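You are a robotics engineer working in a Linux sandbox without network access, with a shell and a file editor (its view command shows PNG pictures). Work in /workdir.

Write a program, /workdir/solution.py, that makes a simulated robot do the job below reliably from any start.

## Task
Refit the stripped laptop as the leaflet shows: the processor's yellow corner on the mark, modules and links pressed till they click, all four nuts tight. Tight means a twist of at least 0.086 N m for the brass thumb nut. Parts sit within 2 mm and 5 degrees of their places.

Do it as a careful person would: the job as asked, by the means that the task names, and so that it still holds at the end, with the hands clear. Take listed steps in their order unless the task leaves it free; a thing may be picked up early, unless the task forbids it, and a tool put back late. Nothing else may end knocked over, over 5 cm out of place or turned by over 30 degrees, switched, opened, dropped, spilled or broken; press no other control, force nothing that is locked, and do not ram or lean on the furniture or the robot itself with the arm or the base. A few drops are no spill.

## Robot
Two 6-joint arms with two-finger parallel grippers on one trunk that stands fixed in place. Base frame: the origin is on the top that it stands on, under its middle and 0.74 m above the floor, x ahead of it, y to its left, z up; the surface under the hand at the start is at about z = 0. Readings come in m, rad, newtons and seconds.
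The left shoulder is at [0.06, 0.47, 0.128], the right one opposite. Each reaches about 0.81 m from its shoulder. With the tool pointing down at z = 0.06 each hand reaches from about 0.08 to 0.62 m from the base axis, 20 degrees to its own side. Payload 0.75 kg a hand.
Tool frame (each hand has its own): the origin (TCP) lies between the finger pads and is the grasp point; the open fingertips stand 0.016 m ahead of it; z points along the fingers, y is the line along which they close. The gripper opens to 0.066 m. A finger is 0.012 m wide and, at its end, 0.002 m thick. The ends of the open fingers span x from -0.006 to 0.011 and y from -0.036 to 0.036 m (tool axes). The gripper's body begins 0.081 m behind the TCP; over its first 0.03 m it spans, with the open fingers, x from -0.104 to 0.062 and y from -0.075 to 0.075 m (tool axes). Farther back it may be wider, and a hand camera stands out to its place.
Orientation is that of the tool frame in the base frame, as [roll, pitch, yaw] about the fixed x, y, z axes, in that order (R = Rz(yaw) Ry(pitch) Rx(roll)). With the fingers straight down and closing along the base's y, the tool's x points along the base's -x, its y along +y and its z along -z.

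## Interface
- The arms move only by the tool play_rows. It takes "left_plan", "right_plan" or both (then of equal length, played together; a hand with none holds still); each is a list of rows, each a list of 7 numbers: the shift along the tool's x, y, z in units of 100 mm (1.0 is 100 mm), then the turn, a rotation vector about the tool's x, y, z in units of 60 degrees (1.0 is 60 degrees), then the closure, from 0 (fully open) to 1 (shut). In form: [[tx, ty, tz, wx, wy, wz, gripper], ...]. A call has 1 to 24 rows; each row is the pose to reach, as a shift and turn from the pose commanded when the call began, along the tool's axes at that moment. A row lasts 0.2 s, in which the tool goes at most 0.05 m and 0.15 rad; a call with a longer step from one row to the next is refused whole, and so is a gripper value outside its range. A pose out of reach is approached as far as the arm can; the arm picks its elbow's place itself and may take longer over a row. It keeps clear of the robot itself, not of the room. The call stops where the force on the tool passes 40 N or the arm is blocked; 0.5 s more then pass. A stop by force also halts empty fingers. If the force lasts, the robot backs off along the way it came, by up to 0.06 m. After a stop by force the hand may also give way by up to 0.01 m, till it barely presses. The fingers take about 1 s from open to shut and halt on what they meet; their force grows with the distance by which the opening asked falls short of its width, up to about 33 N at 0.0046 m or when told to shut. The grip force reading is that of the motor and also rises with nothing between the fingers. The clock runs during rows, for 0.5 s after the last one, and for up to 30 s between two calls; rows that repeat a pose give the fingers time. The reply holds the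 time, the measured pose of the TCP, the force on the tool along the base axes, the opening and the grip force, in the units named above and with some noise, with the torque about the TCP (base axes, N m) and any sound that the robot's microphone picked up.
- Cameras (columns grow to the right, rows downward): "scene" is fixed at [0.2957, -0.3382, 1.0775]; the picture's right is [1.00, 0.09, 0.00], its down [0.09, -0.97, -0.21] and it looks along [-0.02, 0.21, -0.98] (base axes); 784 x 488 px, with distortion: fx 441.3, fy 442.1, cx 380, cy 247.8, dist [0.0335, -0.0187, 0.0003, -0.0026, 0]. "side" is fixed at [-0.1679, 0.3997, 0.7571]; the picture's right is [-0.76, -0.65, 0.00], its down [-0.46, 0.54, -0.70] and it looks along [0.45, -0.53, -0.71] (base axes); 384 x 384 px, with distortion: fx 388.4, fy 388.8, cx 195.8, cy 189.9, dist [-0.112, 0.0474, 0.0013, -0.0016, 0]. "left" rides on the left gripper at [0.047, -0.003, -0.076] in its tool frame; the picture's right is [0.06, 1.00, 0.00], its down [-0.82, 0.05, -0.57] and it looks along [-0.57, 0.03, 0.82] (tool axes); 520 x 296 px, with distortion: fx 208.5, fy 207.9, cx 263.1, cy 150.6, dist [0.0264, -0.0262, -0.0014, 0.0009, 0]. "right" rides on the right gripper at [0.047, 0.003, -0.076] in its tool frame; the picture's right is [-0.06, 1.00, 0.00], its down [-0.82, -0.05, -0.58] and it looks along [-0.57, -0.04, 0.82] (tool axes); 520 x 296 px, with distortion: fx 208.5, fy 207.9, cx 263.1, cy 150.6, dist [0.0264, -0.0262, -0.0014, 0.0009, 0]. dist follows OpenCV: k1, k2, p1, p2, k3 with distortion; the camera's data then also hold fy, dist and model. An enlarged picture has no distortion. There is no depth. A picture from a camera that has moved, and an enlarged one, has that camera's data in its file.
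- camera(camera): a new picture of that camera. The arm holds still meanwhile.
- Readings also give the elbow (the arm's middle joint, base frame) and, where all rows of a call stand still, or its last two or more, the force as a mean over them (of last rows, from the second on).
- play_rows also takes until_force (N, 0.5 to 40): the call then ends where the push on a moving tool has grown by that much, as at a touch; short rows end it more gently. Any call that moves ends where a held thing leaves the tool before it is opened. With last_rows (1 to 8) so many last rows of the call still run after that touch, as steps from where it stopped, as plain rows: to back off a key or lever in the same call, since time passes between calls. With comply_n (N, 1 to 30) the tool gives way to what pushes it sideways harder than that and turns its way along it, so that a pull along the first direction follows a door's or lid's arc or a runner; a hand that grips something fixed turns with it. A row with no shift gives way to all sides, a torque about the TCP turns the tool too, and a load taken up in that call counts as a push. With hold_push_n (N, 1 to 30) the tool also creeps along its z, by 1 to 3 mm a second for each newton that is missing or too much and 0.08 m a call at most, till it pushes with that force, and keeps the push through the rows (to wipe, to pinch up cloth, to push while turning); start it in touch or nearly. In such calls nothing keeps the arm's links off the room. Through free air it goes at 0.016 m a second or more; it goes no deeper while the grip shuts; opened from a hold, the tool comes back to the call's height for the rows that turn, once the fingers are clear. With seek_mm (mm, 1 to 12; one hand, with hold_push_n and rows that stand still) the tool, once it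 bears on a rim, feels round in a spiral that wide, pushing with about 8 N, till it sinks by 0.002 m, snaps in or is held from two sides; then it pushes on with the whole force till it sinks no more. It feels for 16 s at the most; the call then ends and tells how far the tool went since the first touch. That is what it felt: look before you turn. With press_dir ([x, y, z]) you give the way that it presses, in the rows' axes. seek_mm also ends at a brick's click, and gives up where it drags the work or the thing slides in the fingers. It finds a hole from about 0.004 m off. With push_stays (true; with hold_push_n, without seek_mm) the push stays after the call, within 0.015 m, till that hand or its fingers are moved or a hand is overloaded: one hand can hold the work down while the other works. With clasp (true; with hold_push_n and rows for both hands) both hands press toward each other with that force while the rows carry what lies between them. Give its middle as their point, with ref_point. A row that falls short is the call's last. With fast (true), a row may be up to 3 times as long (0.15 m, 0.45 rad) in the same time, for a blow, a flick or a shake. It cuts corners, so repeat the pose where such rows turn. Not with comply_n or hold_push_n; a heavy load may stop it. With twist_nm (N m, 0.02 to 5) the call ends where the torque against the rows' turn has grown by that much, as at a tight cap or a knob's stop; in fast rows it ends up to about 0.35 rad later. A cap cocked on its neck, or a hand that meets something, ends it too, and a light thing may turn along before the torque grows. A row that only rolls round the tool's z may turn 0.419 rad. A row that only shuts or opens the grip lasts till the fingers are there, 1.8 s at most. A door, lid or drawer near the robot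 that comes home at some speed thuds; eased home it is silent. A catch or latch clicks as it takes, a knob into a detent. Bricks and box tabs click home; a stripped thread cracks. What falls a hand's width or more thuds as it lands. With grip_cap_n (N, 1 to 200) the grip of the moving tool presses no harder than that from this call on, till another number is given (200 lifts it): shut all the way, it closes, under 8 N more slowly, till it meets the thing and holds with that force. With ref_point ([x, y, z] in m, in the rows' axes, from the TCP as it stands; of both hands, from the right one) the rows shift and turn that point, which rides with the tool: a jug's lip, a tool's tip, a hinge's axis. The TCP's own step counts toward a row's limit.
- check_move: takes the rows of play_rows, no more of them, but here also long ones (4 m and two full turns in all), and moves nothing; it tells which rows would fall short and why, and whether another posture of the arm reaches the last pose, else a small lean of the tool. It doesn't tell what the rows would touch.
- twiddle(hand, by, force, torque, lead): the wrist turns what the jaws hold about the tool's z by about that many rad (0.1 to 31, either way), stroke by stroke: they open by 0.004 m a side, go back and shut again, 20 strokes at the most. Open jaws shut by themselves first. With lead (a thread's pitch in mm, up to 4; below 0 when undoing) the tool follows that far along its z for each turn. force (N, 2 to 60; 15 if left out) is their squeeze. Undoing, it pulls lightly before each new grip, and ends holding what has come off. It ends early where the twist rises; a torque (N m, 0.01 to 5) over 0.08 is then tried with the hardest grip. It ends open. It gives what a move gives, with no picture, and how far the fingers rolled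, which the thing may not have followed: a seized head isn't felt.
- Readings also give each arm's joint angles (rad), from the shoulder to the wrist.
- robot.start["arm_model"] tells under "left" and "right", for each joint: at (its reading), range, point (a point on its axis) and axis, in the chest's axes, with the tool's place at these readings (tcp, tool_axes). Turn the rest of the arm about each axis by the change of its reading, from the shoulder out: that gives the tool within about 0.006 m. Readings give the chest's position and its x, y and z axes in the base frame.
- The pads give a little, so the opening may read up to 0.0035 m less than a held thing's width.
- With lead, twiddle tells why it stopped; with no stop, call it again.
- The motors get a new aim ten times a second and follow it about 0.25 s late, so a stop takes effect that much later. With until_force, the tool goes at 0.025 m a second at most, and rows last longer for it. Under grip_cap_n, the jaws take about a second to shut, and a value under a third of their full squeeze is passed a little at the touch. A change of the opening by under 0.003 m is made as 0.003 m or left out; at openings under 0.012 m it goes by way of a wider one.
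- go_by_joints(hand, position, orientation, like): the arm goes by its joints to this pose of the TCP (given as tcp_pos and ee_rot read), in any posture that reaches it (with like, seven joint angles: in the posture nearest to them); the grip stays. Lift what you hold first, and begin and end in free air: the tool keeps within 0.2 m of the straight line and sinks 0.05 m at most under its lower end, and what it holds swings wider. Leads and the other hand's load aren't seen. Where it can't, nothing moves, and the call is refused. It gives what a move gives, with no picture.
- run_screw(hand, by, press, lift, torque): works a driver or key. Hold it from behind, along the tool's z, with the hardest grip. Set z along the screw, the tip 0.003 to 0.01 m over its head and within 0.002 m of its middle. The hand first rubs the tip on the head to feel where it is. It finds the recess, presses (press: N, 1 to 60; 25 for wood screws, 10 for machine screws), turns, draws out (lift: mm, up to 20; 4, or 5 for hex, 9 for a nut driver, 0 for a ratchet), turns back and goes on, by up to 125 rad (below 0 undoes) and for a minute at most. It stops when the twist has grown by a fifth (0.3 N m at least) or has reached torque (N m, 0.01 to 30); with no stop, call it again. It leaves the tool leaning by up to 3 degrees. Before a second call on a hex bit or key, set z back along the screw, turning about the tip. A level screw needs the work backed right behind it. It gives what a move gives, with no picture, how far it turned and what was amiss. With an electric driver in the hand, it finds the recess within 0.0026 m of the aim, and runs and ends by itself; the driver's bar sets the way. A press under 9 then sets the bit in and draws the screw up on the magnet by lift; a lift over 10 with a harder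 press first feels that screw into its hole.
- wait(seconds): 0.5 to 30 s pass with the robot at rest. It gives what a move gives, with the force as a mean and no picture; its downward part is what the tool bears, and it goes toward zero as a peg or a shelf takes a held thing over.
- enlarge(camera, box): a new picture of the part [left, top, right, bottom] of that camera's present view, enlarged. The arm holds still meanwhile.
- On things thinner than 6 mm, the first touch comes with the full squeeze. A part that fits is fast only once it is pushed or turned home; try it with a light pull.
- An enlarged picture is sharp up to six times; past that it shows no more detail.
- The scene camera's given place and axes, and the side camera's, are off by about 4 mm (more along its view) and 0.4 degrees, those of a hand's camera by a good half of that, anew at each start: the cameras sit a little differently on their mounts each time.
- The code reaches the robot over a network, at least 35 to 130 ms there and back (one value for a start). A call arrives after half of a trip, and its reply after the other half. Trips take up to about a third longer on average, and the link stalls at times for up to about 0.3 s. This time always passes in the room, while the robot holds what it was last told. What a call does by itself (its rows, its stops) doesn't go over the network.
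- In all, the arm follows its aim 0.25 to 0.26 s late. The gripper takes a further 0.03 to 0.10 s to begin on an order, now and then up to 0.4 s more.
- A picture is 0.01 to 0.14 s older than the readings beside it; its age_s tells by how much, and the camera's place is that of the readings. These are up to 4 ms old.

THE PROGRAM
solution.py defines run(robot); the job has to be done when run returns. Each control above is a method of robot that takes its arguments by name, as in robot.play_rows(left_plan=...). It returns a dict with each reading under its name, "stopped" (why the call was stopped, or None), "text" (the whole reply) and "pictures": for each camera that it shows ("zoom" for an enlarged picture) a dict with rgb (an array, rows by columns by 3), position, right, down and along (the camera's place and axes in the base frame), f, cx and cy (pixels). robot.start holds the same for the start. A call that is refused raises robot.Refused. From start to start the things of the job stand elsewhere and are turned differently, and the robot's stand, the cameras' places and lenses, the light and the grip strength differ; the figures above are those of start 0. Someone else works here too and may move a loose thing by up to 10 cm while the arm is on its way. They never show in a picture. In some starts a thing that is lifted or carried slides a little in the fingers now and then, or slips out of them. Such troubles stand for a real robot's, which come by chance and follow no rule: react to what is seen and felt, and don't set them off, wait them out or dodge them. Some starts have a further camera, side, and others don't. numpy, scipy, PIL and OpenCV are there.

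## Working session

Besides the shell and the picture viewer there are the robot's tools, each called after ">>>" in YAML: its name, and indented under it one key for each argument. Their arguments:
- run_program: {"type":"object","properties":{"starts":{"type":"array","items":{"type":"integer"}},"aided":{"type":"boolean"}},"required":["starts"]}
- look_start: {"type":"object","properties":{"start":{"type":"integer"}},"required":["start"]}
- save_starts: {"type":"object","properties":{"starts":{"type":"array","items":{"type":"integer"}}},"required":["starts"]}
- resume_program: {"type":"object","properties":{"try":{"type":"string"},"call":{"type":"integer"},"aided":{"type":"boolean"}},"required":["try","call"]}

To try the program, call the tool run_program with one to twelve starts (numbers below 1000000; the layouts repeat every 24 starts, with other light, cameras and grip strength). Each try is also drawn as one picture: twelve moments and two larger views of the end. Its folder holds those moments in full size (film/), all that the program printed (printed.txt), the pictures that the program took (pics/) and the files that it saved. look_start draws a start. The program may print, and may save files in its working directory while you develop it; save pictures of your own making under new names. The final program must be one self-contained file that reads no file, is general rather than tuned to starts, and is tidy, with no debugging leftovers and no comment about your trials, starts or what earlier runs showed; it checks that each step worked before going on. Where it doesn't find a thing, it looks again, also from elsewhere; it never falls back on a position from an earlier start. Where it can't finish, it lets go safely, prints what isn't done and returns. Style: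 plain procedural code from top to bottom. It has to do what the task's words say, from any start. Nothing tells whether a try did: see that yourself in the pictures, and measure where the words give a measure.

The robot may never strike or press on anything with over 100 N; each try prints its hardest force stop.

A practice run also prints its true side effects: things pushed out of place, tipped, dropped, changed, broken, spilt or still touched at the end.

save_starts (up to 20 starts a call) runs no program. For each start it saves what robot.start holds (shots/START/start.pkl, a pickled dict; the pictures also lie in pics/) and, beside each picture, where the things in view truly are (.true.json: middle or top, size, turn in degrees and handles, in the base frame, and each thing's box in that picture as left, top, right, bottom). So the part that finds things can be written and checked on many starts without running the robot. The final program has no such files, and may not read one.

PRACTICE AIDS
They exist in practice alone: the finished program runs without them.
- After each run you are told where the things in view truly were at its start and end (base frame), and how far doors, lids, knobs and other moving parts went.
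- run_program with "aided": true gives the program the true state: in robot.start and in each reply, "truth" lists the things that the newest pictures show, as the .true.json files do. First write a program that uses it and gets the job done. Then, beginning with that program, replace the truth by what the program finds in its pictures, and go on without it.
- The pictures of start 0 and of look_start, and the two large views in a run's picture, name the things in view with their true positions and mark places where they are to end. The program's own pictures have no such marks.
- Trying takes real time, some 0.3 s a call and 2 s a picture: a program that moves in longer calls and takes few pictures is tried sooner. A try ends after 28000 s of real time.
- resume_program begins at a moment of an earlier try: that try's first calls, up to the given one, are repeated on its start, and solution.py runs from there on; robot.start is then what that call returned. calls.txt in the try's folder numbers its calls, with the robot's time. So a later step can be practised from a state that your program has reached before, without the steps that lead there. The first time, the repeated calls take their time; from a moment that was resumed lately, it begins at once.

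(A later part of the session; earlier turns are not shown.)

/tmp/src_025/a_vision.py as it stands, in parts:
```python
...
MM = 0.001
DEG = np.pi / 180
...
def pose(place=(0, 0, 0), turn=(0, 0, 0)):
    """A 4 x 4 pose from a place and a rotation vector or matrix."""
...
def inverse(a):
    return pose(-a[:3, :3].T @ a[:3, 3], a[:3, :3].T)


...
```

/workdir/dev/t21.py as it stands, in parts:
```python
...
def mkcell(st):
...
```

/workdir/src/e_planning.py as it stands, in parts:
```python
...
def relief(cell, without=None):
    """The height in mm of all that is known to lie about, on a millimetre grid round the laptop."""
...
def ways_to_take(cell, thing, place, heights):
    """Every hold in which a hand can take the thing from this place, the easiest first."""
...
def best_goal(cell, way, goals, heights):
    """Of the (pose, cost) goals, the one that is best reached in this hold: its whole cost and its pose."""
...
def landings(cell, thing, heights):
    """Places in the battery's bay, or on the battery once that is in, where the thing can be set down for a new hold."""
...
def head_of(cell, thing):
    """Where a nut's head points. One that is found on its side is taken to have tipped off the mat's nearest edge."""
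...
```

```bash
cd /workdir && cat src/b_models.py src/d_seeing.py
```

```text
# ------------------------------------------------------------------ what the things look like
# Lengths are in mm. u runs to the right and v away from the reader of the leaflet; a part's foot is at height 0.

GREY, DARK, BLACK, WHITE = (115, 116, 124), (58, 60, 64), (30, 30, 33), (200, 198, 195)
GREEN, RED, BLUE, YELLOW, COPPER = (38, 86, 62), (180, 52, 50), (45, 90, 160), (200, 165, 40), (145, 78, 38)
STEEL, BRASS = (140, 140, 150, 1), (180, 140, 50, 1)
FLOOR, BOARD, RIM, SOCKET, BOSS, NUT_FOOT, STUD_TIP = 17.0, 19.5, 21.9, 22.6, 26.6, 29.8, 36.6
SINK_STUDS, BATTERY_STUDS = [(33, 46), (-33, 46)], [(101, -70), (-101, -70)]


def decal(outline, height, colour, layer=1):
    return outline, height + 0.02 * layer, height + 0.02 * layer, colour


def ear(u, v, radius, hole, foot, top, colour):
    return [(disc(u, v, radius), foot, top, colour), decal(disc(u, v, hole), top, STEEL)]


def socket(outline, foot, colour):
    return [(outline, foot, SOCKET, BLACK), decal(outline, SOCKET, colour)]


def mat_prisms():
    return [(box(0, 46, 860, 330, 8), 0, 8, WHITE)]


def laptop_prisms():
    outer, inner = box(0, 0, 329.8, 227.8, 8.5), box(0, 0, 324.1, 222.1, 5.8)
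    board = [(84, 110), (-84, 110), (-84, 30), (-161, 30), (-161, -38), (-12, -38), (-12, -31), (96, -31), (96, 30),
             (84, 30)]
    prisms = [(outer, FLOOR, FLOOR, GREY), (np.r_[outer, outer[:1], inner[:1], inner[::-1]], FLOOR, RIM, DARK),
              (np.array(board), FLOOR, BOARD, GREEN), *socket(box(0, -23, 22, 12), BOARD, RED),
              *socket(box(89, 10, 12, 14), BOARD, YELLOW), *socket(box(120, -31, 30, 22), FLOOR, WHITE),
              *socket(box(0, 62, 37.5, 37.5), BOARD, WHITE)]
    for side in (-1, 1):
        prisms += [decal(disc(120 * side, 66, 27), FLOOR, DARK), decal(box(138 * side, -76, 34, 58, 3), FLOOR, DARK),
                   *socket(box(40 * side, 11, 68, 30), BOARD, WHITE), *socket(box(-119, 19 * side - 4, 78, 22), BOARD, WHITE)]
        prisms += [(box(u * side, 44, 7.8, 7.8, 1), BOARD, 22.4, (85, 85, 88)) for u in (54, 66)]
    for u, v in SINK_STUDS + BATTERY_STUDS:
        prisms += [(disc(u, v, 4), BOARD if v > 0 else FLOOR, BOSS, STEEL), (disc(u, v, 1.8), BOSS, 35.0, STEEL)]
    return prisms


def laptop_shape(prisms):
    """The laptop's model, without the inner edge of its rim: that is lost in a shadow whose border looks like it."""
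    model = shape(prisms, 1.5, (150, 155, 160))
    u, v, height = np.abs(model["points"].T) / MM
    keep = ~np.isclose(height, RIM) | (u > 162.5) | (v > 111.5)
    return dict(model, **{key: model[key][keep] for key in ("points", "ways", "faces", "drops")})


def speaker_prisms(side, mark):
    return [(box(0, 0, 33.7, 57.5, 2.6), 0, 12, DARK), decal(box(0, 26.5, 26, 2.8), 12, mark),
            decal(disc(0, -11.2, 14.6), 12, (85, 87, 82)), decal(disc(0, -11.2, 11.5), 12, (35, 35, 38, 1), 2),
            decal(disc(0, 16, 12.5, 8.8), 12, (35, 35, 38, 1)),
            *ear(8 * side, 33, 4.6, 2, 0, 3.1, mark), *ear(-21 * side, -24, 4.6, 2, 0, 3.1, mark)]


def fan_prisms():
    return [(np.r_[[(28, 31), (-28, 31)], disc(0, 0, 28, start=180)], 0, 12, STEEL), decal(disc(0, 0, 20), 12, BLACK),
            *ear(27, -22, 5, 2, 0, 3.1, (42, 42, 45)), *ear(-27, -22, 5, 2, 0, 3.1, (42, 42, 45))]


def port_prisms():
    return [(box(0, 0, 58, 34, 1.5), 0, 2.6, (85, 48, 135)), (box(-24, 0, 9, 14), 2.6, 5.4, YELLOW),
            (box(19, 9, 19.8, 14.3), 2.6, 9.8, STEEL), (box(19, -9, 19.8, 14.3), 2.6, 9.8, STEEL),
            *ear(13, 21, 4.8, 2, 0, 2.62, BRASS), *ear(-19, -21, 4.8, 2, 0, 2.62, BRASS)]


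def processor_prisms():
    corner = np.array([(0, 0), (7.4, 0), (0, 7.4)])
    return [(box(0, 0, 37.6, 37.6), 0, 1.3, GREEN), (box(0, 0, 29.9, 29.9, 2.5), 1.3, 4.3, STEEL),
            decal(corner - 18.4, 1.3, YELLOW), decal(corner - 14.05, 4.3, YELLOW)]


def sink_prisms():
    u = np.r_[22, np.linspace(32, 98, 13), 146]
    t = np.clip((u - 32) / 66, 0, 1)
    middle, slope = np.c_[u, 4 + 38 * t * t * (3 - 2 * t)], 38 * 6 * t * (1 - t) / 66
    aside = 4.5 * np.c_[-slope, np.ones(len(u))] / np.hypot(slope, 1)[:, None]
    pipe = np.r_[middle - aside, (middle + aside)[::-1]]
    prisms = [(box(0, 0, 44, 44, 2.8), 9.9, 12.3, COPPER), (box(0, 4, 43.6, 19.5, 2), 12.3, 18.6, (40, 41, 44)),
              (pipe, 12.3, 15.8, COPPER), ((pipe * [-1, 1])[::-1], 12.3, 15.8, COPPER)]
    for side in (-1, 1):
        prisms += [(box(119.5 * side, 42.5, 47.5, 9.6), 0, 12.2, BLACK), (box(25 * side, -16, 6, 8), 9.9, 12.35, STEEL),
                   *ear(33 * side, -16, 6.5, 2.4, 9.9, 12.4, STEEL)]
    return prisms


def radio_prisms():
    return [(box(0, 0, 30, 22), 0, 1.2, GREEN), decal(box(13, 0, 3.4, 18.7), 1.2, BRASS),
            (box(-2.2, 0, 23.9, 20.9, 1.2), 1.2, 4.9, WHITE), decal(box(-2.2, -3.9, 7.9, 7.9), 4.9, (100, 100, 100))]


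def drive_prisms():
    return [(box(0, 0, 78, 22), 0, 1.2, (38, 38, 40)), decal(box(37, 0, 3.3, 18.8), 1.2, BRASS),
            (box(-3, 0, 69.3, 22), 1.2, 8, (160, 92, 35)), decal(box(-3, 0, 44.1, 7.1), 8, WHITE)]


def memory_prisms():
    return [(box(0, 0, 68, 30), 0, 1.2, BLUE), decal(box(0, 13, 63, 3.4), 1.2, (130, 120, 110, 1)),
            (box(0, -2.3, 65.5, 24.8, 0.5), 1.2, 5.1, BLUE), decal(box(0, -2, 46, 11.1), 5.1, WHITE)]


def battery_prisms():
    prisms = [(box(0, 0, 183.2, 51.4, 1.8), 0, 13, (52, 52, 55)), decal(box(0, 0, 150.5, 40.3), 13, (175, 175, 172)),
              (box(0, 32, 22, 10), 1.6, 5.5, RED)]
    for side in (-1, 1):
        prisms += [(box(94.5 * side, 0, 7, 9.8), 10.1, 12.9, (52, 52, 55)),
                   *ear(101 * side, 0, 6.5, 2.4, 10.1, 12.95, (52, 52, 55))]
    return prisms


def link_prisms(wide, deep, colour, letter, ink):
    """A link, with the letter O of its print, which tells its ends apart."""
    u, v, radius = letter
    return [(box(0, 0, wide, deep, 1.4), 0, 8, colour), decal(disc(u, v, radius), 8, ink),
            decal(disc(u, v, radius - 0.82), 8, colour, 2)]


def nut_prisms():
    return [(disc(0, 0, 7.5), 0, 9, BRASS), decal(disc(0, 0, 2.3), 9, (50, 45, 35))]


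def fingertips(opening):
    """The outline of the fingers as the hand camera sees it, before a brighter ground, in the tool's frame."""
    right = np.array([(15.0, 20.4, -24), (7.1, 2.5, 16), (7.5, 0, 16), (-2.7, 0, 16), (-17.3, 4.1, -24), (-10, 30, -24)])
    right = right + [0, opening / MM / 2, 0]
    return shape([(box(0, 0, 2000, 2000) @ np.eye(2, 3) + [0, 0, 100], -0.01, -0.01, GREY), (right, 0, 0, BLACK),
                  (right[::-1] * [1, -1, 1], 0, 0, BLACK)], 0.4)


# Points in the tool's frame: what a finger hides from the hand camera, its tip, and the gripper's body.
FINGER_BULK = [MM * np.array([(-2.9, -0.2, 16.2), (7.8, -0.2, 16.2), (7.6, 2.7, 16.2), (-17.5, 3.7, -24), (15.5, 21, -24)]),
               MM * np.array([(-17.5, 3.7, -24), (10, 10, -6), (7, 48, -8), (-2, 68, -14), (-36, 110, -62), (-33, 2, -60)])]
FINGERTIP = MM * np.array([(x + spread * up, y + 0.45 * up * (y > 0), 16 - up) for up in (0, 6, 14)
                           for x, spread in ((-2.7, -0.36), (2.5, 0), (7.5, 0.2)) for y in (0, 2.2)])
GRIPPER_BODY = MM * np.array([(-104, 30, -95), (-104, -30, -95), (-104, 30, -135), (-104, -30, -135), (20, 75, -81),
                              (20, -75, -81), (-20, 75, -81), (-20, -75, -81), (64, 20, -76), (64, -20, -76),
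                              (64, 0, -110), (0, 0, 16)])


def kind_of(prisms, seats, grips, entry, alike=(180,), pivot=(0, 0, 0), clicks=False):
    """seats: (u, v, height) in the laptop. entry: how far above its seat the part meets its pins or guides.
    grips: (u, v, lowest and highest height of the fingertips, whether they close along u, width).
    alike: the turns about pivot after which it looks much the same."""
    return {"prisms": prisms, "model": shape(prisms, 0.6), "sole": shape([(prisms[0][0], 0, 0, GREY)], 50),
            "seats": seats, "grips": grips, "entry": entry * MM,
            "alike": np.radians(alike), "pivot": np.multiply(pivot, MM), "clicks": clicks}


def all_kinds():
    speaker_grips = [(0, v, 4, 8, True, 33.7) for v in (0, -8, 10)]
    kinds = {
        "blue speaker": kind_of(speaker_prisms(-1, BLUE), [(-138, -76, FLOOR)], speaker_grips + [(4, 0, 6, 8, False, 57.5)], 8.3),
        "red speaker": kind_of(speaker_prisms(1, RED), [(138, -76, FLOOR)], speaker_grips + [(-4, 0, 6, 8, False, 57.5)], 8.3),
        "fan": kind_of(fan_prisms(), [(-120, 66, FLOOR), (120, 66, FLOOR)],
                       [(0, 6, 4, 8, True, 56), (0, 1.5, 6, 8, False, 59)], 8.3, (90, 180, 270)),
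        "port board": kind_of(port_prisms(), [(129, 10, FLOOR)], [(24, 0, 3.8, 6, False, 32.3)], 8.3),
        "processor": kind_of(processor_prisms(), [(0, 62, SOCKET)],
                             [(0, 0, 2.3, 2.5, along_u, 29.9) for along_u in (True, False)], 3, (90, 180, 270)),
        "heat sink": kind_of(sink_prisms(), [(0, 62, FLOOR)], [(0, 4, 13.8, 15, False, 19.5)], 10, ()),
        "radio card": kind_of(radio_prisms(), [(120, -31, SOCKET)], [(-4, 0, 2.1, 2.4, False, 20.9)], 3,
                              pivot=(-2.2, 0, 0), clicks=True),
        "drive": kind_of(drive_prisms(), [(-119, 15, SOCKET), (-119, -23, SOCKET)],
                         [(u, 0, 2.5, 4.5, False, 22) for u in (-2, -15, 12)], 3, pivot=(-3, 0, 0), clicks=True),
        "memory module": kind_of(memory_prisms(), [(-40, 11, SOCKET), (40, 11, SOCKET)],
                                 [(u, -2.3, 2.3, 2.6, False, 24.8) for u in (0, -14, 14)], 3, pivot=(0, -2.2, 0), clicks=True),
        "battery": kind_of(battery_prisms(), [(0, -70, FLOOR)], [(0, 0, 7, 9, False, 51.4)], 10),
        "red link": kind_of(link_prisms(22, 25, RED, (0, -4.2, 1.8), WHITE), [(0, -29, SOCKET)],
                            [(0, 0, 2.5, 4.5, True, 22), (0, 0, 2.5, 4.5, False, 25)], 3, (90, 180, 270), clicks=True),
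        "yellow link": kind_of(link_prisms(28, 14, YELLOW, (-4.2, 0, 2.2), BLACK), [(96, 10, SOCKET)],
                               [(0, 0, 2.5, 4.5, False, 14), (0, 0, 2.5, 4.5, True, 28)], 3, clicks=True),
        "nut": kind_of(nut_prisms(), [(u, v, STUD_TIP) for u, v in SINK_STUDS + BATTERY_STUDS],
                       [(0, 0, 3, 5.5, False, 15)], 0, ()),
        "toppled nut": kind_of([decal(box(0, 0, 9.5, 15.4), 7.5, BRASS)], [], [(0, 0, 5, 7, False, 15)], 0, (90,))}
    for name, kind in kinds.items():
        kind.update(name=name.replace("toppled ", ""), round=name == "nut", toppled=name == "toppled nut")
    return kinds


# ------------------------------------------------------------------ looking

SURE, LIKELY = 0.6, 0.35


def enlarged(cell, camera, lens, points=None):
    """A new picture without distortion: the camera's whole view, or the part of it that holds these points."""
    size = np.array(lens["rgb"].shape[1::-1])
    spots = np.array([[0, 0], size]) if points is None else np.clip(project(lens, points), 0, size)
    half = size / 2 * np.clip((np.ptp(spots, axis=0) / size).max(), 1 / 6, 1)
    middle = np.clip((spots.min(axis=0) + spots.max(axis=0)) / 2, half, size - half)
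    frame = np.r_[middle - half, middle + half].round().astype(int).tolist()
    return as_view(cell["robot"].enlarge(camera=camera, box=frame)["pictures"]["zoom"])


def camera_at(arm, q, errors):
    return true_tool(arm, q, errors) @ mount(arm, errors)


def look(cell, arm, points=None):
    """A picture of the hand's camera, with its true pose and with what the fingers hide."""
    view = enlarged(cell, arm["hand"], dict(arm["lens"], pose=camera_at(arm, arm["q"], arm["errors"])), points)
    view["q"] = joints_at(arm, view["pose"] @ inverse(arm["eye"]))
    view["pose"] = camera_at(arm, view["q"], arm["errors"])
    view["blind"] = [carry(inverse(mount(arm, arm["errors"])), (bulk + [0, arm["opening"] / 2, 0]) * [1, side, 1])
                     for bulk in FINGER_BULK for side in (-1, 1)]
    return view


def corners(model, place, margin=0.0):
    low, high = model["low"] - margin, model["high"] + margin
    return carry(place, [(x, y, z) for x in (low[0], high[0]) for y in (low[1], high[1]) for z in (low[2], high[2])])


def cropped(view, points):
    size = np.array(view["rgb"].shape[1::-1])
    spots = project(view, points)
    first = np.clip(spots.min(axis=0), 0, size - 24).astype(int)
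    last = np.clip(spots.max(axis=0), first + 24, size).astype(int)
    return dict(view, rgb=view["rgb"][first[1]:last[1], first[0]:last[0]], centre=view["centre"] - first)


def learn(arm, view, model, place=None, covers=()):
    """Fit a model whose place is known (the tool's, if none is given), and lay what differs to the arm's errors.

    A fit well off the expected place counts only where it is clearly better: then the laptop has been nudged."""
    def seen(errors):
        return inverse(camera_at(arm, view["q"], errors)) @ (true_tool(arm, view["q"], errors) if place is None else place)

    def attempt(guess, search, nudge):
        unsure = arm["doubt"] + np.diag(ARM_DRIFT ** 2 + (nudge * NUDGE) ** 2)
        doubt = slope @ unsure @ slope.T + lever @ np.diag(VIEW_DOUBT ** 2) @ lever.T
        found, share, knowledge = fit([view], model, guess, doubt, search, covers, prior)
        return found, share - 0.07 * bool(nudge), 0.2 * knowledge, unsure, doubt

    expected = seen(arm["errors"])
    slope = np.transpose([gap(expected, seen(arm["errors"] + step)) for step in 1e-5 * np.eye(len(ARM_DOUBT))]) / 1e-5
    view["pose"] = camera_at(arm, view["q"], arm["errors"])
    prior = view["pose"] @ expected
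    tip = inverse(prior) @ true_tool(arm, view["q"]) @ TIP
    lever = np.transpose([gap(np.eye(4), tip @ pose(step[:3], step[3:]) @ inverse(tip)) for step in 1e-5 * np.eye(6)]) / 1e-5
    spread = np.sqrt(np.trace((slope @ arm["doubt"] @ slope.T)[:2, :2]))
    best = attempt(prior, np.clip(4 * spread, 0.002, 0.016), 0)
    for shift in sorted(((u, v, 0) for u in range(-2, 3) for v in range(-2, 3)), key=norm)[:21]:
        if best[1] < 0.5:
            best = max(best, attempt(prior @ pose(0.014 * np.array(shift)), 0.012, 3), key=by_score)
    sideways = [(2.7 * MM, 0, 0), (-2.7 * MM, 0, 0), (0, 2.7 * MM, 0), (0, -2.7 * MM, 0)]
    best = max([best] + [attempt(best[0] @ pose(shift), 0.002, 1) for shift in sideways], key=by_score)
    found, share, knowledge, unsure, doubt = best
    if share < 0.4:
        return False
    gain = unsure @ slope.T
    arm["errors"] = arm["errors"] + gain @ np.linalg.solve(doubt, gap(prior, found))
    unsure = unsure - gain @ knowledge @ np.linalg.solve(np.eye(6) + doubt @ knowledge, gain.T)
    arm["doubt"] = (unsure + unsure.T) / 2
    view["pose"] = camera_at(arm, view["q"], arm["errors"])
    return True


def discord(view, model, place, covers):
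    """How unlike the model's colours are those that the view shows on its upper faces."""
    faces = paint(view, model, place)
    faces[hidden_pixels(view, covers)] = -1
    kernel = np.ones((3, 3), np.uint8)
    faces[cv2.erode(faces, kernel) != cv2.dilate(faces, kernel)] = -1
    offs, weights = [], []
    for face, area in zip(*np.unique(faces[(faces >= 0) & (faces % 2 == 0)], return_counts=True)):
        off = tints(np.median(view["rgb"][faces == face], axis=0)) - tints(model["colours"][face])
        offs.append(off * [0.6, 0.6, 0.2] if model["shiny"][face] else off)
        weights.append(area ** 0.25)
    if not offs:
        return 1.0
    offs = np.array(offs)
    offs[:, 2] -= np.clip(np.average(offs[:, 2], weights=weights), -0.2, 0.2)
    return float(np.average(np.minimum(np.linalg.norm(offs, axis=1), 1), weights=weights))


def match(views, model, guess, doubt, search, covers=(), prior=None):
    """The fitted pose, and a score that is near 1 where edges and colours suit."""
    views = [cropped(view, corners(model, guess, 1.5 * search + 5 * MM)) for view in views]
    place, share, _ = fit(views, model, guess, doubt, search, covers, prior)
    return place, share - 0.7 * discord(views[-1], model, place, covers)


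def by_score(found):
    return found[1]


def levelled(place):
    return pose(place[:3, 3], [0, 0, heading(place)])


def recognise(views, kind, guess, search, covers=()):
    """The likeliest pose near guess of a thing that may lie aslant, or turned so that it looks much the same."""
    def attempt(place, reach, tilt):
        found, score = match(views, kind["model"], place, [reach, reach, 0.006, tilt, tilt, 0.15], reach, covers)
        return found, score - 0.4 * tilt

    def turned(place, tilt):
        return [attempt(place @ pose(kind["pivot"], [0, 0, turn]) @ pose(-kind["pivot"]), 0.003, tilt) for turn in kind["alike"]]

    flat = attempt(levelled(guess), search, 0.005)
    best = max([flat] + turned(flat[0], 0.005), key=by_score)
    if kind["toppled"]:
        return best
    middle = (kind["model"]["low"] + kind["model"]["high"]) / 2
    tilts = [(0, 0)] + [(0.22, 0), (-0.22, 0), (0, 0.22), (0, -0.22)] * int(best[1] < SURE)
    aslant = max([attempt(guess, search, 0.15)]
                 + [attempt(best[0] @ pose(middle, [a, b, 0]) @ pose(-middle), search, 0.15) for a, b in tilts], key=by_score)
    return best if best[1] > aslant[1] else max([aslant] + turned(aslant[0], 0.15), key=by_score)


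def sightings(view, kind, around, reach, count):
    """Where within reach of a point the view seems to show things of this kind, with a score for each."""
    model, places = kind["model"], []
    turns = np.arange(0, 1 if kind["round"] else 360, 10) * DEG
    span = norm(model["high"] - model["low"])
    for rough, _ in likely_places(view, model, pose(around), reach, turns[::2], 2 * count + 4, 14 + 90 * span):
        nearby = cropped(view, corners(model, rough, 0.7 * span))
        places += likely_places(nearby, model, pose(rough[:3, 3]), 0.15 * span, turns, 1, 45)
    return [recognise([view], kind, place, 0.005) for place, _ in sorted(places, key=by_score)[::-1][:count]]


def overview(cell):
    """The scene camera's picture of the work place, put together from enlarged pieces."""
    lens, times = cell["scene"], 3
    size = np.array(lens["rgb"].shape[1::-1])
    whole = dict(lens, f=lens["f"] * times, centre=(lens["centre"] + 0.5) * times - 0.5,
                 rgb=np.zeros((*size[::-1] * times, 3), np.float32))
    area = np.stack(np.meshgrid(np.linspace(-0.53, 0.53, 40), np.linspace(-0.3, 0.33, 30), [0.0]), axis=-1)
    spots = np.clip(project(lens, carry(cell["laptop"], area.reshape(-1, 3))), 0, size - 1)
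    step = size / times - 12
    first = spots.min(axis=0)
    for piece in np.unique((spots - first) // step, axis=0):
        corner = np.clip(first + piece * step - 6, 0, size - size / times)
        frame = np.r_[corner, corner + size / times].astype(int).tolist()
        view = as_view(cell["robot"].enlarge(camera="scene", box=frame)["pictures"]["zoom"])
        scale = whole["f"] / view["f"]
        cv2.warpAffine(view["rgb"], np.c_[scale * np.eye(2), whole["centre"] - scale * view["centre"]],
                       tuple(size * times), whole["rgb"], cv2.INTER_LINEAR, cv2.BORDER_TRANSPARENT)
    return whole
```

```bash
cd /workdir && cat dev/t62.py dev/dbg.py dbg.sh mk.sh dev/s.py; cat dev/t21.py
```

```text
exec(open("/workdir/dev/t21.py").read().split("if __name__")[0])
for r,c,ns in [("25:2",652,(105,106)),("25:9",391,(90,91,93,94))]:
    cell=cellof(r,glob.glob(rundir(r)+f"/cell{c}.pkl") and c)
    for n in ns:
        d=ld(r,n); T,s=recognise([d["view"]],K["toppled nut"],d["T"],0.012); L=inverse(cell["laptop"])@T
        print(r,n,L[:3,3]/MM,heading(L)/DEG,round(s,2))
for st in (2,9):
    cell=mkcell(st); th=[t for t in cell["loose"] if t["kind"]["toppled"]][0]; seat=cell['laptop']@pose(np.array([33,46,36.6])*MM)
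    for leg in range(5):
        t0=time.time(); w=plan(cell,th,seat); L=inverse(cell["laptop"])@w["goal"]
        print(st,w["arm"]["hand"],round(w["lean"]/DEG),round(w["cost"],1),w["final"],w["hold"][:3,3]/MM,L[:3,3]/MM,round(tilt_of(L)/DEG),"head",head_of(cell,th),w.get("after",{}).get("head"),round(time.time()-t0,1))
        if w["final"]: th["upside down"]=True
        else:
            a=w.get("after",{"pose":w["goal"]}); forget(cell,th); th={"kind":th["kind"],**a}; cell["loose"].append(th)


# ================= development wrapper (never in the final file)
import time, pickle, os, traceback
from PIL import Image
np.set_printoptions(precision=1, suppress=True, linewidth=200)
_LOG = open("log.txt", "w"); _S = {"keys": set(), "n": 0, "t": 0.0, "truth": None, "depth": 0, "pic": 0, "cell": None}
_NAME = {'blue marked speaker':'blue speaker','red marked speaker':'red speaker','blower fan':'fan','purple port board':'port board','copper heat sink':'heat sink','solid state drive':'drive','flat battery':'battery','brass thumb nut':'nut'}
def log(*a):
    print(f"{_S['n']:4d} {_S['t']:6.0f}", " " * _S["depth"], *a, file=_LOG, flush=True)
def _p(T):
    L = inverse(_S["cell"]["laptop"]) @ T if _S["cell"] and "laptop" in _S["cell"] else T
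    return f"[{L[0,3]/MM:.1f} {L[1,3]/MM:.1f} {L[2,3]/MM:.1f} h{heading(L)/DEG:.1f} t{tilt_of(L)/DEG:.1f}]"
def _g(g):
    return f"{g[:3]/MM}{g[3:]/DEG}"
class _Proxy:
    def __init__(s, r): s.r = r; s.start = r.start; s.Refused = r.Refused; _S["keys"] |= set(r.start)
    def __getattr__(s, name):
        def call(**k):
            _S["n"] += 1
            rep = getattr(s.r, name)(**k)
            _S["t"] = rep.get("time", _S["t"]); _S["truth"] = rep.get("truth", _S["truth"]); _S["rep"] = rep
            odd = {key: v for key, v in rep.items() if key not in _S["keys"] and "mean" not in key and "joints allow" not in key and key not in ("truth", "stops so far", "every row is in reach")}
            if name == "twiddle": log("twiddle", k, rep["text"][:1500].replace("\n", " | "))
            elif rep.get("stopped") or (odd and name != "enlarge"): log("REPLY", name, rep.get("stopped"), str(odd)[:400])
            return rep
        return call
def _overlay(view, model, T, covers=()):
    im = view["rgb"].clip(0, 255).astype("u1").copy()
    m = edge_matches(view, model, T, covers, 3)
    if m is not None:
        off, w, _ = edge_terms(m, T, 0.8)
        for p, ww, w0 in zip(m["spot"], w, m["weight"]):
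            cv2.circle(im, tuple(int(x) for x in p * 16), 10, (0, 255, 0) if ww > 0.4 * w0 else (255, 0, 255), -1, cv2.LINE_AA, 4)
    return im
def _save(tag, view, model=None, T=None, covers=(), **extra):
    _S["pic"] += 1; f = f"d{_S['pic']:03d}_{tag}"
    if SAVE:
        Image.fromarray(_overlay(view, model, T, covers) if model else view["rgb"].clip(0, 255).astype("u1")).save(f + ".jpg", quality=90)
    if SAVE > 1:
        pickle.dump(dict(view={k: (v.clip(0, 255).astype("u1") if k == "rgb" else v) for k, v in view.items()}, T=T, **extra), open(f + ".pkl", "wb"))
    return f
def _wrap(name, after=None, before=None):
    if name not in globals(): return
    inner = globals()[name]
    def outer(*a, **k):
        pre = before(*a, **k) if before else None
        t0 = time.process_time(); _S["depth"] += 1; _S.setdefault("stack", []).append(name)
        try: r = inner(*a, **k)
        finally: _S["depth"] -= 1; _S["stack"].pop()
        if after:
            try: after(r, pre, time.process_time() - t0, *a, **k)
            except Exception: log("dbg error", traceback.format_exc()[-300:])
        return r
    globals()[name] = outer
def _kind(model):
    return next((n for n, k in _S["cell"]["kinds"].items() if k["model"] is model), "other").replace(" ", "")
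def _truth(name, T):
    best = None
    for t in (_S["truth"] or {}).get("things", []) if isinstance(_S["truth"], dict) else (_S["truth"] or []):
        if _NAME.get(t["name"], t["name"]) == name:
            d = np.array(t["centre"]) - T[:3, 3]
            if best is None or norm(d) < norm(best[0]): best = d, t
    return "" if best is None else f"truth {np.array(best[1]['centre'])/MM} z{best[1].get('foot_top_z')} yaw {best[1].get('yaw')} tilt {best[1].get('tilt')}"
def _a_match(r, pre, dt, views, model, guess, doubt, search, covers=(), prior=None):
    if not {"recognise", "sightings", "find_laptop"} & set(_S["stack"]):
        log("match", _kind(model), _p(r[0]), f"s{r[1]:.2f}", "d", _g(gap(guess, r[0])), _save(_kind(model), views[-1], model, r[0], covers, guess=guess))
def _a_rec(r, pre, dt, views, kind, guess, search, covers=()):
    if "sightings" not in _S["stack"]:
        log("recognise", _kind(kind["model"]), _p(r[0]), f"s{r[1]:.2f}", "d", _g(gap(guess, r[0])), _save("r" + _kind(kind["model"]), views[-1], kind["model"], r[0], covers, guess=guess))
def _b_learn(arm, view, *a, **k): return true_tool(arm, view["q"]) @ TIP
def _a_learn(r, pre, dt, arm, view, model, place=None, covers=()):
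    T = true_tool(arm, view["q"]) if place is None else place
    share = fit([view], model, T, [1e-6] * 6, 0, covers)[1]
    log("learn", arm["hand"], r, f"share {share:.2f}", "tip moved", _g(gap(pre, true_tool(arm, view["q"]) @ TIP)), _save("learn", view, model, T, covers, cov=[(_kind(m), t) for m, t in covers], nprisms=len(_S["cell"]["prisms"]), errors=arm["errors"], hand=arm["hand"]))
def _a_plan(r, pre, dt, cell, thing, seat):
    log("plan", thing["kind"]["name"], _p(thing["pose"]), r and f"{r['arm']['hand']} lean {r['lean']/DEG:.0f} cost {r['cost']:.1f} final {r['final']} open {r['opening']/MM:.0f} hold {r['hold'][:3,3]/MM} goal {_p(r['goal'])}", f"{dt:.0f}s")
def _tip(arm, target):
    return f"off {(true_tool(arm) @ TIP - target @ TIP)[:3, 3] / MM} rot {gap(target, true_tool(arm))[3:] / DEG} F {arm['force']}"
def _a_survey(r, pre, dt, cell, view, *a):
    log("survey", f"{dt:.0f}s", _save("survey", view))
    for t in cell["loose"][pre:]: log("   ", _kind(t["kind"]["model"]), _p(t["pose"]))
def _b_fit(cell, name, number):
    log("=====", name, number); _S["cell"] = cell
    _dump(cell)
def _dump(cell):
    pickle.dump({k: v for k, v in cell.items() if k != "robot"}, open(f"cell{_S['n']}.pkl", "wb"))
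def _load(robot, path):
    cell = pickle.load(open("/workdir/runs/" + path, "rb")); cell["robot"] = robot; _S["cell"] = cell
    _S["n"] = int(path.split("cell")[1][:-4]); fresh = all_kinds()
    for name, kind in cell["kinds"].items(): kind.update(fresh[name])
    return cell
def _a_fit(r, pre, dt, cell, name, number):
    t = cell["fitted"][-1] if r else None
    log("RESULT", name, number, r, t and _p(t["pose"]), t and _truth(name, t["pose"]))
def _b_park(cell, *a, **k): _S["cell"] = cell
_wrap("park", lambda r, p, dt, cell, arm, *a, **k: log("park", arm["hand"]), _b_park)
_wrap("match", _a_match); _wrap("recognise", _a_rec); _wrap("sightings"); _wrap("learn", _a_learn, _b_learn); _wrap("plan", _a_plan)
_wrap("find_laptop", lambda r, p, dt, cell: log("laptop", cell["laptop"][:3, 3] / MM, heading(cell["laptop"]) / DEG, f"{dt:.0f}s"))
_wrap("survey", _a_survey, lambda cell, *a: len(cell["loose"])); _wrap("fit_part", _a_fit, _b_fit)
_wrap("calibrate", lambda r, p, dt, cell, arm: log("calibrated", r, arm["errors"] * 1000))
def _b_target(cell, arm, target, *a, **k): _S["target"] = target; return _S["n"]
_wrap("steer", lambda r, p, dt, cell, arm, target, *a, **k: log("steer", r, _S["n"] - p, _tip(arm, target)), _b_target)
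_wrap("lower", lambda r, p, dt, cell, arm, target, *a, **k: log("lower", _S["n"] - p, _tip(arm, target)), _b_target)
_FINE = open("fine.txt", "w"); _PLAYS = []
def _a_play(r, pre, dt, cell, arm, aims, *a, **k):
    _PLAYS.append((_S["n"], _S["t"], arm["hand"], list(_S["stack"]), pre[0], pre[1], np.array(aims), arm["q"], arm["force"], r))
    if {"steer", "lower", "push"} & set(_S["stack"]):
        print(_S["n"], _S["stack"][-1], arm["hand"][0], len(aims), _tip(arm, _S["target"]), "dcmd", (aims[-1] - pre[0] - pre[1]) * 1000, "dq", (arm["q"] - pre[0]) * 1000, "lead", arm["lead"] * 1000, file=_FINE, flush=True)
_wrap("play", _a_play, lambda cell, arm, *a, **k: (arm["q"], arm["lead"]))
_wrap("push", lambda r, p, dt, cell, arm, force, *a, **k: log("push", force, r, _tip(arm, _S["target"]), cell["heard"]))
_wrap("travel", lambda r, p, dt, cell, arm, tool: log("travel", r, _tip(arm, tool)))
_wrap("set_opening", lambda r, p, dt, cell, arm, o, *a, **k: log("opening", f"{o/MM:.1f} -> {arm['opening']/MM:.1f} grip {_S['rep'].get(arm['hand'] + '_finger_force')}"))
for _n in ("spot", "take", "put", "inspect", "tighten", "thread_on", "withstands_pull", "withstands_twist", "grip_anew", "put_back"):
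    _wrap(_n, lambda r, p, dt, *a, _n=_n, **k: log(_n, "->", r))
def _st(cell, arm): return f"q6 {arm['q'][5]:.3f} twist {arm['twist']} tip {(inverse(cell['laptop']) @ true_tool(arm) @ TIP @ pose([2.4*MM,0,0]))[:3, 3] / MM} lead {arm['lead'] * 1000} F {arm['force']} {arm['opening']/MM:.1f}"
_wrap("stroke", lambda r, p, dt, cell, arm, seat, *a, **k: log("stroke", r and r[:90], _st(cell, arm), cell["heard"]))
_wrap("play", lambda r, p, dt, cell, arm, *t, **k: "withstands_twist" in _S["stack"] and log("twist", _st(cell, arm)))
_run = run
def run(robot):
    try: _run(_Proxy(robot))
    except BaseException:
        log(traceback.format_exc()); print("CRASH")
    finally: pickle.dump(_PLAYS, open("plays.pkl", "wb"))
    log("END")
START = int(os.getcwd().split("start")[-1].split("/")[0]) if "start" in os.getcwd() else -1
SAVE = 2
#!/bin/bash
# usage: dbg.sh 'python lines appended'
cat /workdir/src/[a-y]_*.py /workdir/dev/dbg.py > /workdir/solution.py; echo "$1" >> /workdir/solution.py; python -m py_compile /workdir/solution.py
#!/bin/bash
cat "$@" > /workdir/solution.py
import sys,glob,re,collections
# s.py RUN... : per part summary
rows=collections.OrderedDict()
for r in sys.argv[1:]:
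  for d in sorted(glob.glob(f"/workdir/runs/{int(r):03d}_start*"), key=lambda d:int(d.split("start")[-1].split("_")[0])):
    L=open(d+"/log.txt").read().split("\n"); cur=None
    for l in L:
        m=re.match(r"\s*(\d+)\s+(\d+)\s+(.*)",l)
        if not m: continue
        n,t,x=int(m[1]),int(m[2]),m[3]
        if x.startswith("====="): cur=dict(name=x[6:],t=t,n=n,plan=0,take=0,takeF=0,hold=0,push=0,spotF=0,fmax=0)
        elif cur:
            if x.startswith("take ->"): cur["take" if "True" in x else "takeF"]+=1
            if x.startswith("spot -> False"): cur["spotF"]+=1
            if x.startswith("lower"): cur["hold"]+=1
            if x.startswith("push") and not x.startswith("push -"): cur["push"]+=1
            f=re.search(r"F \[\s*(\S+)\s+(\S+)\s+(\S+?)\s*\]",x)
            if f: cur["fmax"]=max(cur["fmax"],float(f[3]))
            if x.startswith("RESULT"):
                p=re.search(r"\[[^\]]*\]",x)
                rows.setdefault(cur["name"],[]).append(f"{d.split('/')[-1].replace('_start',':'):9s}{'OK ' if ' True' in x else 'BAD'} {p[0] if p else '':36s} {t-cur['t']:4d}s n{cur['n']:<5d} take {cur['take']}/{cur['takeF']} spotF {cur['spotF']} lower {cur['hold']} push {cur['push']} F{cur['fmax']:.0f}")
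for k,v in rows.items():
    print(k)
    for x in v: print("   ",x)
exec(open("/workdir/dev/lib.py").read())
import json
K=all_kinds();NAME={'blue marked speaker':'blue speaker','red marked speaker':'red speaker','blower fan':'fan','purple port board':'port board','copper heat sink':'heat sink','solid state drive':'drive','flat battery':'battery','brass thumb nut':'nut'}
can_reach=lambda *a:True
def mkcell(st):
    start=pickle.load(open(f'/workdir/shots/{st}/start.pkl','rb'));truth={}
    for f in glob.glob(f'/workdir/shots/{st}/pics/*.true.json'):
        for t in json.load(open(f))['things']: truth[tuple(t['centre'])]=t
    sh={0:-.1,10:-.1,16:-.1,6:-.05,7:-.05,8:-.05,23:-.05,21:.05}.get(st,0)
    cell=dict(laptop=pose([.305,-.041+sh,0],[0,0,-np.pi/2]),mat=shape(mat_prisms(),50),prisms=laptop_prisms(),bench=shape(laptop_prisms(),2),doubts=[],rests=[],loose=[],fitted=[],kinds=K,arms=[new_arm(start,h) for h in HANDS])
    for t in truth.values():
        n=NAME.get(t['name'],t['name']);m=K[n]['model'];T=pose(t['centre'],[0,0,t['yaw']*DEG])@pose(-(m['low']+m['high'])/2)
        if t['tilt']>45: n="toppled nut"; T=pose([*t['centre'][:2],0],[0,0,0.02]); cell['loose'].append(dict(kind=K[n],pose=T)); continue
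        T[2,3]=max(T[2,3],t['foot_top_z'][1]-m['high'][2]) 
        cell['loose'].append(dict(kind=K[n],pose=T))
    return cell
if __name__=='__main__':
  for st in map(int,sys.argv[1:]):
    cell=mkcell(st);t0=time.time();out=[]
    for n,k in ORDER:
        u,v,z=K[n]['seats'][k];seat=cell['laptop']@pose(np.array([u,v,z])*MM)
        th=nearest(cell,n,seat)
        if th:
            s=n.split()[0][:4]+n.split()[-1][0]+':'
            for leg in range(3):
                w=plan(cell,th,seat)
                if not w: s+='NONE';break
                s+=f"{w['arm']['hand'][0].upper()}{np.degrees(w['lean']):.0f}({w['cost']:.1f})"
                if w['final']: break
                th.update(pose=w['goal']); th.update(w.get('after',{}))
            if len(s)>18 or 'NONE' in s or w['cost']>2: out.append(s)
            forget(cell,th)
        if n=='nut': seat[2,3]=0.0298
        settle(cell,dict(kind=K[n]),seat,True,None)
    print(st,f'{time.time()-t0:.0f}s',*out,flush=True)
```

```bash
cd /workdir && cat dev/lib.py; cat > dev/t63.py <<'EOF'
exec(open("/workdir/dev/t21.py").read().split("if __name__")[0])
for st in (2,9):
    cell=mkcell(st); th=[t for t in cell["loose"] if t["kind"]["toppled"]][0]
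    heights=relief(cell,th)
    print(st,(inverse(cell["laptop"])@th["pose"])[:3,3]/MM, th["pose"][:3,3], head_of(cell,th))
    ways=ways_to_take(cell,th,th["pose"],heights); spots=landings(cell,th,heights); print(len(ways),len(spots))
    head=th["pose"][:3,:3].T@head_of(cell,th)
    for way in ways:
        tipped = pose([0, 0, 8.6 * MM], -np.sign(way["lean"]) * 60*DEG * way["hold"][:3, 1]) @ pose([0, 0, -7.5*MM])
        cost,goal=best_goal(cell, way, [(each @ tipped, 0.0) for each in spots], heights)
        print(way["arm"]["hand"],round(way["lean"]/DEG),round(way["cost"],1),way["hold"][:3,2].round(2),(tipped@way["hold"])[:3,2].round(2),round(tipped[2,:3]@head,2),cost)
EOF
python dev/t63.py
```

```text
import sys, glob, pickle, time
src = "".join(open(f).read() for f in sorted(glob.glob("/workdir/src/[a-y]_*.py")))
exec(compile(src, "src", "exec"))
from PIL import Image, ImageDraw
np.set_printoptions(precision=1, suppress=True, linewidth=200)
def rundir(r):
    a = r.split(":"); return sorted(glob.glob(f"/workdir/runs/{int(a[0]):03d}_start{a[1] if len(a) > 1 else '*'}"))[0]
def ld(r, n):
    f = glob.glob(f"{rundir(r)}/d{int(n):03d}_*.pkl")[0]; d = pickle.load(open(f, "rb")); d["view"]["rgb"] = d["view"]["rgb"].astype(np.float32); d["file"] = f; return d
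def cellof(r, n): return pickle.load(open(f"{rundir(r)}/cell{n}.pkl", "rb"))
def g(x): return f"{x[:3]/MM}{x[3:]/DEG}"
def overlay(view, model, T, covers=()):
    im = view["rgb"].clip(0, 255).astype("u1").copy()
    m = edge_matches(view, model, T, covers, 3)
    if m is not None:
        off, w, _ = edge_terms(m, T, 0.8)
        for p, ww, w0 in zip(m["spot"], w, m["weight"]):
            cv2.circle(im, tuple(int(x) for x in p * 16), 10, (0, 255, 0) if ww > 0.4 * w0 else (255, 0, 255), -1, cv2.LINE_AA, 4)
    return im
def mont(ims, n, w, out="/tmp/a.jpg"):
    ims = [np.array(Image.fromarray(np.asarray(i).clip(0,255).astype("u1")).resize((w, int(w * i.shape[0] / i.shape[1])), Image.LANCZOS)) for i in ims]
    h = max(i.shape[0] for i in ims); W = np.zeros((h * ((len(ims) + n - 1) // n), w * n, 3), "u1")
    for k, i in enumerate(ims): W[k // n * h:k // n * h + i.shape[0], k % n * w:k % n * w + w] = i
    Image.fromarray(W).save(out, quality=92)
2 [-253. -128.    0.] [0.2 0.2 0. ] [-1. -0. -0.]
12 40
left 10 0.1 [-0.2  0.  -1. ] [ 0.8  0.  -0.6] -0.87 0.0
left 0 0.1 [ 0.  0. -1.] [ 0.  0. -1.] 0.0 0.0
left 20 0.2 [-0.3  0.  -0.9] [ 0.6  0.  -0.8] -0.87 0.0
left 0 0.4 [ 0.  0. -1.] [ 0.  0. -1.] 0.0 0.0
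left 28 0.4 [-0.5  0.  -0.9] [ 0.5  0.  -0.8] -0.87 0.0
left -10 0.5 [-0.2  0.  -1. ] [ 0.8 -0.  -0.6] -0.87 inf
left -10 0.6 [ 0.2  0.  -1. ] [-0.8  0.  -0.6] 0.87 inf
left 35 0.7 [-0.6  0.  -0.8] [ 0.4  0.  -0.9] -0.87 0.0
left -20 0.8 [-0.3  0.  -0.9] [ 0.6 -0.  -0.8] -0.87 0.0
left 10 1.1 [ 0.2 -0.  -1. ] [-0.8  0.  -0.6] 0.87 0.0
left -28 1.1 [-0.5  0.  -0.9] [ 0.5 -0.  -0.8] -0.87 0.0
left -35 1.5 [-0.6  0.  -0.8] [ 0.4 -0.  -0.9] -0.87 0.0
9 [-194. -127.    0.] [0.2 0.2 0. ] [-1. -0. -0.]
11 40
left 10 0.1 [-0.2  0.  -1. ] [ 0.8  0.  -0.6] -0.87 0.0
left 0 0.1 [ 0.  0. -1.] [ 0.  0. -1.] 0.0 0.0
left 20 0.3 [-0.3  0.  -0.9] [ 0.6  0.  -0.8] -0.87 0.0
left 0 0.4 [ 0.  0. -1.] [ 0.  0. -1.] 0.0 0.0
left 28 0.4 [-0.5  0.  -0.9] [ 0.5  0.  -0.8] -0.87 0.0
left -10 0.5 [-0.2  0.  -1. ] [ 0.8 -0.  -0.6] -0.87 inf
left 35 0.7 [-0.6  0.  -0.8] [ 0.4  0.  -0.9] -0.87 0.0
left -20 0.7 [-0.3  0.  -0.9] [ 0.6 -0.  -0.8] -0.87 0.0
left -28 1.0 [-0.5  0.  -0.9] [ 0.5 -0.  -0.8] -0.87 0.0
left -35 1.3 [-0.6  0.  -0.8] [ 0.4 -0.  -0.9] -0.87 0.0
left -10 2.0 [ 0.2  0.  -1. ] [-0.8  0.  -0.6] 0.87 inf
```

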